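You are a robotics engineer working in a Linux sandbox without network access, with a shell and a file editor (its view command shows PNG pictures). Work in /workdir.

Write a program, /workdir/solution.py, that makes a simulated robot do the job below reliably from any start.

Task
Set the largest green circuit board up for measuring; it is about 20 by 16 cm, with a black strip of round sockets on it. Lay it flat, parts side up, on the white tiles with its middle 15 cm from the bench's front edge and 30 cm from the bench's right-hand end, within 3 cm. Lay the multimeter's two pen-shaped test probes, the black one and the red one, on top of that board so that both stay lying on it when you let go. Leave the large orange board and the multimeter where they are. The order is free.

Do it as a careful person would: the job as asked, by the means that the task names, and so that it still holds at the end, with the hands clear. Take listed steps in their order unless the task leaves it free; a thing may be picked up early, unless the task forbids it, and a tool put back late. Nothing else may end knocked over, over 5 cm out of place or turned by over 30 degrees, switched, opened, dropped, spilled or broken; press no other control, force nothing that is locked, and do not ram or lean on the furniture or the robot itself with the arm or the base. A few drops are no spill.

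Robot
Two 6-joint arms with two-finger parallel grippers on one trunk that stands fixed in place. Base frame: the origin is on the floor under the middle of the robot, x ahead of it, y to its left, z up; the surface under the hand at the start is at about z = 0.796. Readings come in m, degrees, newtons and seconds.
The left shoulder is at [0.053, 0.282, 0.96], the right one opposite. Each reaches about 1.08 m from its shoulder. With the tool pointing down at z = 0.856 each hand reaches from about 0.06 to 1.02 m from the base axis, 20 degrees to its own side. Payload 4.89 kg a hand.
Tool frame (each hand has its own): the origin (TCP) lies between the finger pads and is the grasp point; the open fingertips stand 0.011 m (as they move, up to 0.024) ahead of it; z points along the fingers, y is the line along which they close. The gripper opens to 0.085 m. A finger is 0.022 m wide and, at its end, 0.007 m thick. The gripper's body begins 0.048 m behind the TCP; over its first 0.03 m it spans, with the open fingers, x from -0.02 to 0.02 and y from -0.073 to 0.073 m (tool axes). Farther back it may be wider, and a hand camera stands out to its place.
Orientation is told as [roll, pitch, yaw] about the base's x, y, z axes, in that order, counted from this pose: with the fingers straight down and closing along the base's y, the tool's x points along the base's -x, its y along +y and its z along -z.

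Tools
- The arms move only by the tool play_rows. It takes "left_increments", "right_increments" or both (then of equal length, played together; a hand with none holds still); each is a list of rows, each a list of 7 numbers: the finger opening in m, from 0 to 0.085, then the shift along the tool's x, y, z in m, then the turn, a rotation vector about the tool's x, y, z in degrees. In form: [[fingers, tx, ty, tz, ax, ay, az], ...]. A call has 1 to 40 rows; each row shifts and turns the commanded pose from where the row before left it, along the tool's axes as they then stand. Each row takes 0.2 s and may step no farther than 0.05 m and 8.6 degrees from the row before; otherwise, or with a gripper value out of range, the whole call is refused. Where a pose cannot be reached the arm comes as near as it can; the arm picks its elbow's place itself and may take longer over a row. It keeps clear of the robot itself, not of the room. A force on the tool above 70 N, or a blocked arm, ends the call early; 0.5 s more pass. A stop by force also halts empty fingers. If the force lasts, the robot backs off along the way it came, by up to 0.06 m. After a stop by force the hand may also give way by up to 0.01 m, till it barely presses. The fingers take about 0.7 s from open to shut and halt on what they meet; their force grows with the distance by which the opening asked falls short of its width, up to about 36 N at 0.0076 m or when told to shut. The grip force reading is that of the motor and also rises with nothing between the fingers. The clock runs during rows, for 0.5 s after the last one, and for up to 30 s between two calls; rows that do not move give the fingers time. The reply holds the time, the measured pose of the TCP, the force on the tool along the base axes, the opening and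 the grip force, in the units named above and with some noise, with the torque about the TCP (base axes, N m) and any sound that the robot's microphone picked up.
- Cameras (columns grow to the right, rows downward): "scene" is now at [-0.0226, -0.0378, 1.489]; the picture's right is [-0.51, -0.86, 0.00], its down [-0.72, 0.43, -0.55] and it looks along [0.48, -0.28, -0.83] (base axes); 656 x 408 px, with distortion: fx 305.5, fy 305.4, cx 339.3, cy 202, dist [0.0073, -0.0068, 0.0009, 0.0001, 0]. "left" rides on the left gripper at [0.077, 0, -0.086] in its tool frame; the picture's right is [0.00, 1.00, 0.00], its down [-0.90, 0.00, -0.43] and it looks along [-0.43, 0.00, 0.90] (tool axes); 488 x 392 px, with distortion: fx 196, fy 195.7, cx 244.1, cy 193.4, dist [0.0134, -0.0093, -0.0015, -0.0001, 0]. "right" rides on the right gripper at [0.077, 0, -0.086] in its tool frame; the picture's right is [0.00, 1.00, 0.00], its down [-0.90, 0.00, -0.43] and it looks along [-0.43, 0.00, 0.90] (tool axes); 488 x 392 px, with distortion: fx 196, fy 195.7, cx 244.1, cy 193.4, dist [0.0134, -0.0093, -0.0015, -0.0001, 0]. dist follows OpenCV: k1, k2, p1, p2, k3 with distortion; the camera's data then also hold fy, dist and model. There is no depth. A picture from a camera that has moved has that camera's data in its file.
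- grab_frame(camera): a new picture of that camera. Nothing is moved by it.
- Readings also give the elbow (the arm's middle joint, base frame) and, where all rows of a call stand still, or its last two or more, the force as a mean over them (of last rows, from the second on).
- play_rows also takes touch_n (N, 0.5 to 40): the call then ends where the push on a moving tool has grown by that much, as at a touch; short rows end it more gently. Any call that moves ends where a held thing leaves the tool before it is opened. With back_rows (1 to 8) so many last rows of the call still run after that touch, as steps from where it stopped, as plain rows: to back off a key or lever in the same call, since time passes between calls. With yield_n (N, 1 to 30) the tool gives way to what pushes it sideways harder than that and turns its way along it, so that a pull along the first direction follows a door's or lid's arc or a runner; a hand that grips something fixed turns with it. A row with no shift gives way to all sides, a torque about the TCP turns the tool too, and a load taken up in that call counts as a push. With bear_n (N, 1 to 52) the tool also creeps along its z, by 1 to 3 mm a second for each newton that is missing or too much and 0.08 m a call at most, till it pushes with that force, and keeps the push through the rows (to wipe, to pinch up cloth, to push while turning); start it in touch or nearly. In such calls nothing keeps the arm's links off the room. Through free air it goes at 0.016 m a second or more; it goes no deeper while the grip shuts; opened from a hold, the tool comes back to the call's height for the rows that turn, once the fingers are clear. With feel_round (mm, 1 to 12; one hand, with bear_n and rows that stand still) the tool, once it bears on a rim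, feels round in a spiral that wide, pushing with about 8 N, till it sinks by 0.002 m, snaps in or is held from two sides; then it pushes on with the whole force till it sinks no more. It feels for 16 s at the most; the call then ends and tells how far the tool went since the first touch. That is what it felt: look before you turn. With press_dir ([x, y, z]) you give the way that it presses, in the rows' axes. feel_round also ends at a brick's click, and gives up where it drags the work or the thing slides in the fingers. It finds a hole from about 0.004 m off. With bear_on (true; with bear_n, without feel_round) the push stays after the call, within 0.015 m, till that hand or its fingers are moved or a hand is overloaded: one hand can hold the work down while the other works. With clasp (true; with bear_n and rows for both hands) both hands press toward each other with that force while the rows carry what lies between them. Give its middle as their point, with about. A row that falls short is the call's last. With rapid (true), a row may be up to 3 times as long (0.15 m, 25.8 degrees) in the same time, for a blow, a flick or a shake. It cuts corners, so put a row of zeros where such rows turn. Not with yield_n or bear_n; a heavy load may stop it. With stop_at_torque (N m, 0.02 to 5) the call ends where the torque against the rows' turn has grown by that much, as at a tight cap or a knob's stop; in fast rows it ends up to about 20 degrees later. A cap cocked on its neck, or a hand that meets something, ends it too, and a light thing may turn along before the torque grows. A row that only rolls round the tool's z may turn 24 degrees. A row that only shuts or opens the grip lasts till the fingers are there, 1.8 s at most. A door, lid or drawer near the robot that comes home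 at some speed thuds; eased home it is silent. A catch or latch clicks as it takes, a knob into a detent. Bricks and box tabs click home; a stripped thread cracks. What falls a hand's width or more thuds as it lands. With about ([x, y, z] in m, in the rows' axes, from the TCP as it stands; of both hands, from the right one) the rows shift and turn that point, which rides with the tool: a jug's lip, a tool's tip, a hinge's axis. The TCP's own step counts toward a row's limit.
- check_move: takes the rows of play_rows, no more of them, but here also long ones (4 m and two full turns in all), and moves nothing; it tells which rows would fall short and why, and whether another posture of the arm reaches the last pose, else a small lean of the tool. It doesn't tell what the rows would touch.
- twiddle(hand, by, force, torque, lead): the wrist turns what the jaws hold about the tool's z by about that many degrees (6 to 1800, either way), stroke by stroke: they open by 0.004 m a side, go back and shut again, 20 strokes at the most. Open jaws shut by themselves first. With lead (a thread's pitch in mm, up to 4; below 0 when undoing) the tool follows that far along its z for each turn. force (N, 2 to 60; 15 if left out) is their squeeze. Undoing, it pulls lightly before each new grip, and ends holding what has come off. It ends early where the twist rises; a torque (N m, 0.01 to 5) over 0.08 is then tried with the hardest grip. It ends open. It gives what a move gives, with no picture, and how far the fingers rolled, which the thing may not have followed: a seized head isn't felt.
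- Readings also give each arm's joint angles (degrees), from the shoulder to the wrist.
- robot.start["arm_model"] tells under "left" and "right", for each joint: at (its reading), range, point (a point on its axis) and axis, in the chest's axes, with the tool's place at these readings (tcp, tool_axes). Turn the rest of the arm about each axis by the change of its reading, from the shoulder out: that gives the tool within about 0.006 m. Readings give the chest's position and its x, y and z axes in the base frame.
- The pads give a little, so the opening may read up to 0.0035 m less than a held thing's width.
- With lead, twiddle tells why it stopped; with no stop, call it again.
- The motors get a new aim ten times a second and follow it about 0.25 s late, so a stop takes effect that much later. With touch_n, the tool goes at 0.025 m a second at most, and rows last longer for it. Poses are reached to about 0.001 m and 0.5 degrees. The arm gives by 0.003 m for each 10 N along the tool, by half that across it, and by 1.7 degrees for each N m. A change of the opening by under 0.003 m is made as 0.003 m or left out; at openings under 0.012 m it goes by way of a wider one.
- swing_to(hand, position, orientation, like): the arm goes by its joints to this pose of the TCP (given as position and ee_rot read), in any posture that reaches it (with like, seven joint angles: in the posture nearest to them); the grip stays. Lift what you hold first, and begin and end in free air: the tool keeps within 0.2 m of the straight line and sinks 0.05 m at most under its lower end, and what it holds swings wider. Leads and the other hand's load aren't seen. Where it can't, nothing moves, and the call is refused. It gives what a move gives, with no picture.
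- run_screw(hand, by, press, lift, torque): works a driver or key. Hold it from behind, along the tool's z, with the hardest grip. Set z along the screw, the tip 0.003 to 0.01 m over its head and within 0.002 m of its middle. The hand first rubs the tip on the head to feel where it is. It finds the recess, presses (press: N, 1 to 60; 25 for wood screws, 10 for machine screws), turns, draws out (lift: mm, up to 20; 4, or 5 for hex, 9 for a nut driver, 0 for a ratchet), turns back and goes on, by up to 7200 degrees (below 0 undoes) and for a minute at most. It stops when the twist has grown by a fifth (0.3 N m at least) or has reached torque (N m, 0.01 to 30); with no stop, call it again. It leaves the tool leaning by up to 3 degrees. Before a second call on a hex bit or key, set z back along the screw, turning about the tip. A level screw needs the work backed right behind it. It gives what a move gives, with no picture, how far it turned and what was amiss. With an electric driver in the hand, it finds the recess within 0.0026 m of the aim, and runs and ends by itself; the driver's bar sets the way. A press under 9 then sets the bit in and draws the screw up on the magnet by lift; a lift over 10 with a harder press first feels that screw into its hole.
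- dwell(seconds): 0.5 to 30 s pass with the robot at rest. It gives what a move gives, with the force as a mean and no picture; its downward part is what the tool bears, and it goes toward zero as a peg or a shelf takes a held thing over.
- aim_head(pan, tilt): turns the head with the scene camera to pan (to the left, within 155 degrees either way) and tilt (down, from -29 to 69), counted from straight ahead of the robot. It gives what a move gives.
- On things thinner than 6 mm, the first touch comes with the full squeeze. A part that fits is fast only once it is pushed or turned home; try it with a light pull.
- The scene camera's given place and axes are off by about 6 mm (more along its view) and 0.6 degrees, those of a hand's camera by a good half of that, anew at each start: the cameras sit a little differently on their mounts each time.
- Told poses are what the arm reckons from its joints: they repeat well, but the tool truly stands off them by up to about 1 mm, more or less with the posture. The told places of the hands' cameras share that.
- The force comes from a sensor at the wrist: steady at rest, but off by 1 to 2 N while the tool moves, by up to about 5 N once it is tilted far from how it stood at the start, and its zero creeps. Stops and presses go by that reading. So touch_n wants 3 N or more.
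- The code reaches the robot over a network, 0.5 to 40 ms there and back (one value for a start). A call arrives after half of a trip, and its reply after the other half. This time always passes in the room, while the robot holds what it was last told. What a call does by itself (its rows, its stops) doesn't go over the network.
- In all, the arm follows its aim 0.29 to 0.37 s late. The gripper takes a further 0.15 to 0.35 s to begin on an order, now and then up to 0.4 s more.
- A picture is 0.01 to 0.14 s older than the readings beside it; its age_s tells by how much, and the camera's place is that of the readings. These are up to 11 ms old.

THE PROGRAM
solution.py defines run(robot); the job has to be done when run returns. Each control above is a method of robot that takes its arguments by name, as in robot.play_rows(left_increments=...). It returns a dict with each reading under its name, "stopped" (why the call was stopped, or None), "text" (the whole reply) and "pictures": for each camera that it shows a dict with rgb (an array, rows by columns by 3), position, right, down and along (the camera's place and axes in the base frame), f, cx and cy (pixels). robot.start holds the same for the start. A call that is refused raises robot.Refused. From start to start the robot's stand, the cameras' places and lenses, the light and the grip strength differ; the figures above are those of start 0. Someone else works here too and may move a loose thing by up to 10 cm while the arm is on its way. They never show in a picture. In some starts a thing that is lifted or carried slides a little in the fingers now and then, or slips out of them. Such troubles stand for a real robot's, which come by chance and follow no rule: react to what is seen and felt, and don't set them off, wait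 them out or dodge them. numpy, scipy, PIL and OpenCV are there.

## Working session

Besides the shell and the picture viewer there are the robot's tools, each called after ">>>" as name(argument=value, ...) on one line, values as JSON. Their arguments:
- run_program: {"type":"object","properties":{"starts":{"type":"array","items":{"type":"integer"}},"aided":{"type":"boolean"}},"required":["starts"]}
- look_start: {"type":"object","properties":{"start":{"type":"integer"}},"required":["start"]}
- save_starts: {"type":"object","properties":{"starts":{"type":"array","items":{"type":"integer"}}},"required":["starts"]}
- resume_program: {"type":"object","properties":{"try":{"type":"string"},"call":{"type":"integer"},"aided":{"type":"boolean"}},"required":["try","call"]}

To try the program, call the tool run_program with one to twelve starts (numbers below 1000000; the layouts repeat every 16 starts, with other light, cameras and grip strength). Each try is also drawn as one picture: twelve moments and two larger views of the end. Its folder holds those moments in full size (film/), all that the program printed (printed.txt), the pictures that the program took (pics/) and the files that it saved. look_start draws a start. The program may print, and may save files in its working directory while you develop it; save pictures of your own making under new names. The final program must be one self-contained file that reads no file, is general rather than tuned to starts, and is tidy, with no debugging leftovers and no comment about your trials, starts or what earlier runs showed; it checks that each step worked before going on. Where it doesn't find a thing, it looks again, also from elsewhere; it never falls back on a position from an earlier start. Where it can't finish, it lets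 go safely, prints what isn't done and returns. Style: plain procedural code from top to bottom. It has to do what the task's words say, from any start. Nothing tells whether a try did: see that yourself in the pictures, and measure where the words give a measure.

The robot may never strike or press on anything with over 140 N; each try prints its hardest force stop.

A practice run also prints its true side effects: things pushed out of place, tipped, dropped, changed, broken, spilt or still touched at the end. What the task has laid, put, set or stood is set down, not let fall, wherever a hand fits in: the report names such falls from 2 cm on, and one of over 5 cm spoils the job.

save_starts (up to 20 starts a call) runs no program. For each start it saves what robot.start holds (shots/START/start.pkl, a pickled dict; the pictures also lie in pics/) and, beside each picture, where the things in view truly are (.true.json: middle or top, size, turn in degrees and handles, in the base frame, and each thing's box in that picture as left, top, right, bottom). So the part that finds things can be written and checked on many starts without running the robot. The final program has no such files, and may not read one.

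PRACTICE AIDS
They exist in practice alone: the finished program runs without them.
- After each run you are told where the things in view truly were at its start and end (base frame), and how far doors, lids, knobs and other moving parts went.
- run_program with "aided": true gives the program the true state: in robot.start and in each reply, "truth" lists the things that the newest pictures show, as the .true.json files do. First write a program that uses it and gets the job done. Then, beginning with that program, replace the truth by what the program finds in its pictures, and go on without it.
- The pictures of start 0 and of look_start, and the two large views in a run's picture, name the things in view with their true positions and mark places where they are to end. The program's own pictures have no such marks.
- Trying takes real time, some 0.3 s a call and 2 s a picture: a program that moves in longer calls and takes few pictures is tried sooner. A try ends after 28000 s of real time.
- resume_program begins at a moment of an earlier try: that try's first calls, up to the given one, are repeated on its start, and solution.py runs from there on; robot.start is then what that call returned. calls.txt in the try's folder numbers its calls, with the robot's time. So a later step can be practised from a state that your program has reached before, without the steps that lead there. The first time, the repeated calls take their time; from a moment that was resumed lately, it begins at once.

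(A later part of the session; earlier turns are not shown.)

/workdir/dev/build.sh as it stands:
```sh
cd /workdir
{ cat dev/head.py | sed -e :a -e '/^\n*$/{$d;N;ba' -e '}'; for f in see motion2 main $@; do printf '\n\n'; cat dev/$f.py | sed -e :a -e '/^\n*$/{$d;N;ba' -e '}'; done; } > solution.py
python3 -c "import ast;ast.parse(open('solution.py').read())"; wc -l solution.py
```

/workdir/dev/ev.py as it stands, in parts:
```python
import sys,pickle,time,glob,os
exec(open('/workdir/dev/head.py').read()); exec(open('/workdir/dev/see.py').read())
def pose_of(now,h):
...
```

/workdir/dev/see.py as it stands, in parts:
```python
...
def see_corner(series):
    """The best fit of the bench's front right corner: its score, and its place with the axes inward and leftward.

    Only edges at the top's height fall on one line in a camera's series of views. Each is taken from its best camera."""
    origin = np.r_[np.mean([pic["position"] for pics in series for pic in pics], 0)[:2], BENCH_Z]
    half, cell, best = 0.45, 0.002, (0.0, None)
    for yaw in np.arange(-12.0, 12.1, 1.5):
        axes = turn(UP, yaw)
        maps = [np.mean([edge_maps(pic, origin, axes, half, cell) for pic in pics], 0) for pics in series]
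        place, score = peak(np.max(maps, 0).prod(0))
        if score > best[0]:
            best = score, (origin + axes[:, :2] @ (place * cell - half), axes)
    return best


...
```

```bash
cd /workdir && sed -n 480,930p solution.py
```

```text
    p, R = tool_pose(hand)
    if p[2] < BENCH_Z + 0.1:
        glide(robot, hand, p - 0.08 * R[:, 2], step=0.012)


def travel(robot, hand, p, R, opening=OPEN):
    """Move an empty hand by its joints, never below the straight line; False if it does not get there."""
    back_off(robot, hand)
    q0, q1 = joints(hand), solve(hand, p, R)
    if q1 is None:
        return False
    state["opening"][hand] = opening
    p0, _ = tool_pose(hand)
    slack = p0 - forward(hand, q0)[0]
    n = int(np.ceil(max(1e-6, np.linalg.norm(p - p0) / 0.03, np.linalg.norm(q1 - q0) / 6.0)))
    while True:
        poses = [tool_pose(hand)]
        for s in np.arange(1, n + 1) / n:
            p_s, R_s, _ = forward(hand, q0 + (q1 - q0) * s)
            p_s = p_s + slack * (1 - s)
            p_s[2] = max(p_s[2], p0[2] + (p[2] - p0[2]) * s)
            poses.append((p_s, R_s))
        if all(np.linalg.norm(b[0] - a[0]) < 0.045 and Rotation.from_matrix(a[1].T @ b[1]).magnitude() < np.radians(8.0)
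               for a, b in zip(poses, poses[1:])):
            return play(robot, hand, poses[1:]) and np.linalg.norm(tool_pose(hand)[0] - p) < 0.02
        n += 2


def set_fingers(robot, hand, opening):
    state["opening"][hand] = opening
    play(robot, hand, [tool_pose(hand)])
    return finger_gap(hand)


def feel_down(robot, hand, z):
    """Sink till the tool meets something, gently where the TCP nears height z; tells how far above z it stopped."""
    for above, step, force in ((0.008, 0.003, 5.0), (-0.008, 0.001, 3.0)):
        p, _ = tool_pose(hand)
        if p[2] > z + above and not glide(robot, hand, np.r_[p[:2], z + above], step=step, touch_n=force):
            break
    return tool_pose(hand)[0][2] - z


def holds(hand):
    return state["opening"][hand] == 0.0 and finger_gap(hand) > HANDLE_WIDTH / 2


def set_down(robot, hand, z):
    """Lower a load till it bears. A first touch well above z may only be its sagging end, so feel once more."""
    early = feel_down(robot, hand, z)
    return feel_down(robot, hand, z) if early > 0.003 and holds(hand) else early


def set_down_here(robot, hand):
    """Give the fingers time to shut if they are empty; if they are not, lower their load onto whatever is below."""
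    state["now"] = robot.dwell(seconds=1.0)
    if holds(hand):
        set_down(robot, hand, BENCH_Z + 0.02)


def let_go(robot, hand):
    """Open just enough to free what the hand holds, and draw it back."""
    if holds(hand):
        set_fingers(robot, hand, OPEN if finger_gap(hand) > STRIP_LENGTH / 2 else finger_gap(hand) + RELEASE)
    back_off(robot, hand)


# ---------------------------------------------------------------- looking round

def leaning(pitch):
    """Tool axes with the fingers leaning ahead and the camera on top; at 30 degrees it looks straight down."""
    return turn([0, 1, 0], -pitch) @ turn(UP, 180) @ DOWNWARD


def on_bench(inward, leftward, up=0.0):
    corner, axes = state["bench"]
    return corner + axes @ [inward, leftward, up]


def look(robot, hand):
    """A still picture from a hand's camera, corrected in place and colour, with the gripper masked out."""
    state["now"] = robot.dwell(seconds=0.5)
    pic = dict(robot.grab_frame(camera=hand)["pictures"][hand])
    p, R = tool_pose(hand)
    shift, balance = state["cameras"].get(hand, (np.zeros(3), np.ones(3)))
    pic["position"] = pic["position"] + R @ shift
    pic["colour"] = (pic["rgb"] * balance).astype(np.float32)
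    pic["free"] = free_of_gripper(pic, p, R, finger_gap(hand))
    return pic


def look_from(robot, hand, view):
    R = turn(UP, 10 if hand == "left" else -10) @ leaning(30)
    return look(robot, hand) if travel(robot, hand, on_bench(*view), R) else None


def find_corner(robot):
    """The bench's corner and axes, or None. If the right camera shows it poorly, the left one looks too."""
    series = []
    for hand, views in CORNER_VIEWS.items():
        series.append([])
        for place, yaw, lean in views:
            travel(robot, hand, np.array(place), turn(UP, yaw) @ turn([0, 1, 0], -lean) @ DOWNWARD)
            series[-1].append(look(robot, hand))
        score, corner = see_corner(series)
        if score > 0.4:
            break
    return corner if score > 0.1 else None


def rest(robot, hand):
    if np.linalg.norm(tool_pose(hand)[0] - REST[hand]) > 0.02:
        travel(robot, hand, np.array(REST[hand]), DOWNWARD)


def bring_in(robot, hand):
    """Send the other hand to rest and, the first time, measure this hand's camera against bare tiles."""
    rest(robot, other_of(HANDS, hand))
    for view in BARE_TILES:
        pic = None if hand in state["cameras"] else look_from(robot, hand, view)
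        if pic:
            shift, contrast = camera_shift(pic, *tool_pose(hand), finger_gap(hand))
            white = np.median(pic["rgb"][100:200, 150:340].reshape(-1, 3), 0)
            if contrast > 0.2:
                state["cameras"][hand] = shift, white.mean() / white


def survey(robot, first_view, expected):
    """The board and the probes as they lie now, from as many places as it takes; what is not found is None."""
    board, probes, scores = None, dict.fromkeys(COLOURS), dict.fromkeys(COLOURS, FAIR_FIT)
    for hand in HANDS:
        bring_in(robot, hand)
        for view in dict.fromkeys([first_view, OVERVIEW, GOAL_VIEW, *MORE_VIEWS]):
            pic = look_from(robot, hand, view)
            if pic is None:
                continue
            board = board or see_board(pic, expected)
            for colour in [c for c in COLOURS if scores[c] < SURE_FIT]:
                score, probe = see_probe(pic, colour, on_bench(view[0] + 0.1, view[1]), 0.33, board)
                if score > scores[colour]:
                    scores[colour], probes[colour] = score, probe
            if board and min(scores.values()) >= SURE_FIT:
                break
        if board and all(probes.values()):
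            break
    return board, probes


# ---------------------------------------------------------------- moving the board

def tilt(axes):
    return np.degrees(np.arccos(min(axes[2, 2], 1.0)))


def levelled(axes):
    return turn(UP, heading(axes[:, 0]))


def squared(axes):
    """Level axes with the board's long side along the bench's front edge, by the smaller turn."""
    bench_axes = state["bench"][1]
    return bench_axes @ turn(UP, np.copysign(90, heading(bench_axes.T @ axes[:, 0])))


def grip_of(board, side, pitch):
    """The tool's pose with the fingertips on the board, one close beyond each end of the socket strip."""
    origin, axes = board
    axes = axes if tilt(axes) > 2.5 else levelled(axes)
    height = tip_reach(STRIP_OPEN) * np.cos(np.radians(pitch)) + PAD_HALF_WIDTH * np.sin(np.radians(pitch))
    return origin + axes @ (STRIP_MIDDLE + height * UP), axes @ turn(UP, STRIP_TURN + side) @ leaning(pitch)


def plan_board(board):
    """A hand, a side and the most upright lean with which the board can be taken and brought to its place."""
    laid = on_bench(*GOAL), squared(board[1])
    for skew in (0, 5, -5):
        for pitch in (30, 37, 45, 53):
            for hand in HANDS:
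                for side in (90 + skew, -90 + skew):
                    p, R = grip_of(board, side, pitch)
                    if can_follow(hand, [(p + 0.025 * UP, R), (p, R), grip_of(laid, side, pitch)]):
                        return hand, side, pitch
    return None


def holds_strip(hand):
    return holds(hand) and abs(finger_gap(hand) - STRIP_LENGTH) < 0.004


def note_grip(hand, board):
    p, R = tool_pose(hand)
    state["grip"] = R.T @ (board[0] - p), R.T @ board[1]


def held_board(hand):
    p, R = tool_pose(hand)
    offset, twist = state["grip"]
    return p + R @ offset, R @ twist


def take_board(robot, board, hand, side, pitch):
    """Close in on the board, looking twice on the way, and grip its socket strip. Tells whether it is held."""
    for back, above, slack in ((0.04, 0.065, 0.02), (0.0, 0.025, 0.005)):
        p, R = grip_of(board, side, pitch)
        place = p + above * UP - back * turn(UP, heading(R[:, 2]))[:, 0]
        there = travel(robot, hand, place, R) if back else glide(robot, hand, place, R)
        board = there and see_board(look(robot, hand), board)
        if not board or np.linalg.norm(grip_of(board, side, pitch)[0] - p) > slack:
            return False
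    p, R = grip_of(board, side, pitch)
    glide(robot, hand, p + 0.02 * UP, R)
    if not glide(robot, hand, p + 0.007 * UP, R, step=0.002, touch_n=5.0):
        return False
    set_fingers(robot, hand, STRIP_OPEN)
    feel_down(robot, hand, p[2])
    glide(robot, hand, tool_pose(hand)[0] + 0.0025 * UP)
    set_fingers(robot, hand, 0.0)
    note_grip(hand, board)
    return holds_strip(hand)


def lay_board(robot, hand, spot):
    """Draw the held board off what it lay on and lower it at a spot. Tells whether it came down on the tiles there.

    After each stretch the board is looked at in the grip, so that the next one levels it again if it has slid."""
    origin, axes = held_board(hand)
    inward, end = state["bench"][1][:, 0], on_bench(*spot, 0.03)
    highest = origin[2] + np.abs(axes[2, :2]) @ BOARD_SIZE / 2
    lifted = np.r_[origin[:2], max(highest + 0.014, end[2])]
    clear = lifted - inward * np.clip((lifted - end) @ inward, 0.0, 0.19)
    level, square = levelled(axes), squared(axes)
    stretches = [(lifted, level, 0.004), ((lifted + clear) / 2, level, 0.02), (clear, level, 0.02),
                 ((clear + end) / 2, square, 0.02), (end, square, 0.02), (end - 0.012 * UP, square, 0.004)]
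    for origin, axes, step in stretches:
        offset, twist = state["grip"]
        R = axes @ twist.T
        moved = glide(robot, hand, origin - R @ offset, R, step)
        pic = look(robot, hand)
        if not (moved and holds_strip(hand)):
            return False
        seen = see_board(pic, held_board(hand))
        if seen and np.linalg.norm(seen[0] - held_board(hand)[0]) < 0.03:
            note_grip(hand, seen)
    room = held_board(hand)[0][2] - BENCH_Z - BOARD_THICKNESS
    return set_down(robot, hand, tool_pose(hand)[0][2] - room) < 0.006


def move_board(robot, board):
    """Bring the board to its place; if something lies under it there, set it aside so that the place can be cleared."""
    plan = plan_board(board)
    if plan is None:
        return False
    hand, arrived = plan[0], False
    bring_in(robot, hand)
    if take_board(robot, board, *plan):
        arrived = lay_board(robot, hand, GOAL)
        if not arrived and not (holds_strip(hand) and lay_board(robot, hand, STAND_BY)):
            set_down_here(robot, hand)
    let_go(robot, hand)
    return arrived


def board_is_placed(board):
    origin, axes = board
    return np.linalg.norm((origin - on_bench(*GOAL))[:2]) < 0.015 and origin[2] < BENCH_Z + 0.012 and tilt(axes) < 3.5


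# ---------------------------------------------------------------- moving a probe

def handle_points(probe):
    middle, yaw = probe
    return middle + np.outer(STATIONS, turn(UP, yaw)[:, 0])


def overhangs(probe, board):
    """How far each point of a probe's handle lies outside the board's outline."""
    return (np.abs((handle_points(probe) - board[0]) @ board[1])[:, :2] - BOARD_SIZE / 2).max(1)


def clearances(probe, other):
    """How far each point of a probe's handle lies from the other probe, needle and all."""
    if other is None:
        return np.ones(len(STATIONS))
    middle, yaw = other
    points = np.vstack([handle_points(other), handle_points((middle + NEEDLE_LENGTH * turn(UP, yaw)[:, 0], yaw))])
    return cdist(handle_points(probe)[:, :2], points[:, :2]).min(1)


def finger_room(probe, other, along, opening):
    """The room to spare between the other probe and open fingers that stand so far from the handle's middle."""
    nearest = clearances(probe, other)[abs(STATIONS - along) < PAD_HALF_WIDTH].min()
    return nearest - opening / 2 - PAD_THICKNESS - HANDLE_WIDTH / 2


def pinch_point(probe, other, wanted=0.0):
    """Where to pinch a handle: clear of the other probe, else where it lies across it; None if side by side."""
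    for along in sorted((0.0, -0.01, 0.012, -0.02, -0.03), key=lambda along: abs(along - wanted)):
        if finger_room(probe, other, along, PROBE_OPEN) > 0.002:
            return along
    apart = np.where((STATIONS > -0.032) & (STATIONS < 0.016), clearances(probe, other), 1.0)
    return STATIONS[apart.argmin()] if apart.min() < HANDLE_WIDTH / 2 else None


def beds_in(frame, beds, other):
    """The beds as poses of a probe, those with room beside the other probe first."""
    origin, axes = frame
    poses = [(origin + axes @ [u, v, HANDLE_HEIGHT], heading(axes[:, 0]) + yaw) for u, v, yaw in beds]
    return sorted(poses, key=lambda bed: -min(0.0, finger_room(bed, other, 0.0, HANDLE_WIDTH + RELEASE),
                                              clearances(bed, other).min() - 0.013))


def pinch_of(probe, flip, lean, along=0.0):
    """The tool's pose with the fingertips on the surface on both sides of a probe's handle."""
    middle, yaw = probe
    R = turn([0, 1, 0], -lean) @ turn(UP, yaw + flip - 180) @ DOWNWARD
    lowest = np.abs(R[2]) @ [PAD_HALF_WIDTH, PROBE_OPEN / 2 + PAD_THICKNESS, tip_reach(PROBE_OPEN)]
    return middle + along * turn(UP, yaw)[:, 0] + R[:, 2] * (lowest - HANDLE_HEIGHT) / R[2, 2], R


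def plan_probe(probe, beds):
    """A bed, a hand and the most upright hold with which the probe can be taken and laid there."""
    for bed in beds:
        for lean in (0, 8, 15):
            for hand in HANDS:
                for flip in (0, 180):
                    p, R = pinch_of(probe, flip, lean)
                    if can_follow(hand, [(p - 0.075 * R[:, 2], R), (p, R), pinch_of(bed, flip, 0)]):
                        return bed, hand, flip, lean
    return None


def close_in_on_probe(robot, colour, probe, board, hand, flip, lean):
    """Bring the hand over a probe, looking twice on the way. Gives its pose as last seen; None if it is not there."""
    for back, slack in ((0.075, 0.025), (0.03, 0.007)):
        p, R = pinch_of(probe, flip, lean)
        place = p - back * R[:, 2]
        there = travel(robot, hand, place, R, PROBE_OPEN) if back > 0.05 else glide(robot, hand, place, R)
        if not there:
            return None
        score, seen = see_probe(look(robot, hand), colour, probe[0], 0.12, board)
        if score < CLOSE_FIT:
            return None
        turned = wrapped(2 * (seen[1] - probe[1])) / 2
        if np.linalg.norm(seen[0] - probe[0]) > slack or abs(turned) > 20:
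            return None
        probe = seen[0], probe[1] + turned
    return probe


def pinch_probe(robot, hand, p, R):
    """Feel for the surface on both sides of a handle and shut the fingers just above it. Tells whether it is held."""
    glide(robot, hand, p + 0.025 * UP, R)
    if feel_down(robot, hand, p[2]) > 0.013:
        return False
    glide(robot, hand, tool_pose(hand)[0] + 0.0012 * UP)
    return abs(set_fingers(robot, hand, 0.0) - HANDLE_WIDTH) < 0.003


def slide_probe(robot, hand, probe, p, R):
    """Draw a probe back toward its lead under the shut fingertips, out from beside the other one."""
    state["opening"][hand] = 0.0
    glide(robot, hand, p + 0.025 * UP, R, step=0.002)
    if abs(feel_down(robot, hand, p[2] + HANDLE_WIDTH)) < 0.005:
        glide(robot, hand, tool_pose(hand)[0] - 0.07 * turn(UP, probe[1])[:, 0], step=0.005, bear_n=4.0)


def move_probe(robot, colour, probes, board, beds):
    """Take a probe and lay it on the first of the beds within reach; each new attempt pinches at another spot."""
    probe, other = probes[colour], probes[other_of(COLOURS, colour)]
    wanted, aside = PINCH_SPOTS[state["tries"][colour] % len(PINCH_SPOTS)]
    state["tries"][colour] += 1
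    plan = plan_probe(probe, beds_in(*beds, other))
    if plan is None:
        return
    bed, hand, flip, lean = plan
    bring_in(robot, hand)
    probe = close_in_on_probe(robot, colour, probe, board, hand, flip, lean)
    if probe is None:
        return
    along = pinch_point(probe, other, wanted)
    p, R = pinch_of(probe, flip, lean, along or 0.0)
    if along is None:
        slide_probe(robot, hand, probe, p, R)
    elif pinch_probe(robot, hand, p + aside * R[:, 1], R):
        p, R = pinch_of(bed, flip, 0, along)
        lifted = tool_pose(hand)[0] + 0.025 * UP
        glide(robot, hand, lifted, step=0.008)
        if holds(hand):
            glide(robot, hand, np.r_[p[:2], lifted[2]], R)
        if holds(hand):
            set_down(robot, hand, p[2] + 0.002)
    let_go(robot, hand)


# ---------------------------------------------------------------- the job

def do_job(robot):
    """Look, take the next step that is still open, and look again; state["undone"] tells what was last seen amiss."""
    state["bench"] = find_corner(robot)
    if state["bench"] is None:
        print("The bench's corner was not found.")
        return
    view, expected = OVERVIEW, None
    for rounds_left in range(ROUNDS, -1, -1):
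        board, probes = survey(robot, view, expected)
        if board is None:
            print("The green board was not found.")
            return
        placed = board_is_placed(board)
        loose = [c for c in COLOURS if probes[c] is None or overhangs(probes[c], board).max() > 0.004]
        state["undone"] = ([] if placed else ["board"]) + loose
        hemmed_in = {c: pinch_point(probes[c], probes[other_of(COLOURS, c)]) is None for c in loose if probes[c]}
        within_sight = sorted(hemmed_in, key=lambda c: state["tries"][c] // 2 + 2 * hemmed_in[c])
        if rounds_left == 0 or (placed and not within_sight):
            return
        laid = on_bench(*GOAL), squared(board[1])
        in_the_way = [c for c in within_sight if overhangs(probes[c], laid).min() < 0.015 and state["tries"][c] < 4]
        view, expected = GOAL_VIEW if placed else OVERVIEW, board
        if placed:
            move_probe(robot, within_sight[0], probes, board, (board, PROBE_BEDS))
        elif in_the_way:
            move_probe(robot, in_the_way[0], probes, board, (state["bench"], SPARE_BEDS))
        elif move_board(robot, board):
            view, expected = GOAL_VIEW, laid


def run(robot):
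    state.update(now=robot.start, model=robot.start["arm_model"], opening=dict.fromkeys(HANDS, OPEN), cameras={},
                 tries=dict.fromkeys(COLOURS, 0), undone=["board", *COLOURS])
    try:
        do_job(robot)
    except robot.Refused as refusal:
        print("A move was refused:", refusal)
    for hand in HANDS:
        if holds(hand):
            set_down_here(robot, hand)
            let_go(robot, hand)
        rest(robot, hand)
    for thing in state["undone"]:
        print("Not done: the green board is not at its place." if thing == "board" else
              f"Not done: the {thing} probe is not on the board.")
    if not state["undone"]:
        print("The board lies at its place with both probes on it.")
```

```bash
cd /workdir && python3 - <<'E'
p='dev/see.py'
s=open(p).read()
old="    Only edges at the top's height fall on one line in a camera's series of views. Each is taken from its best camera.\"\"\""
new="    Only edges at the top's height fall on one line in a camera's series of views; each counts from its best camera.\"\"\""
assert old in s
s=s.replace(old,new)
open(p,'w').write(s)
E
sh dev/build.sh && awk 'length>120 {print FILENAME": "FNR": "length}' solution.py; grep -nE "truth|pickle|LOG|open\(|imwrite" solution.py; python3 -m pyflakes solution.py 2>&1 | head; md5sum solution.py; cp solution.py dev/final_v2.py
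```

```text
922 solution.py
python3.13: No module named pyflakes
580ab597290a3b09f8a39b683d243c30  solution.py
```

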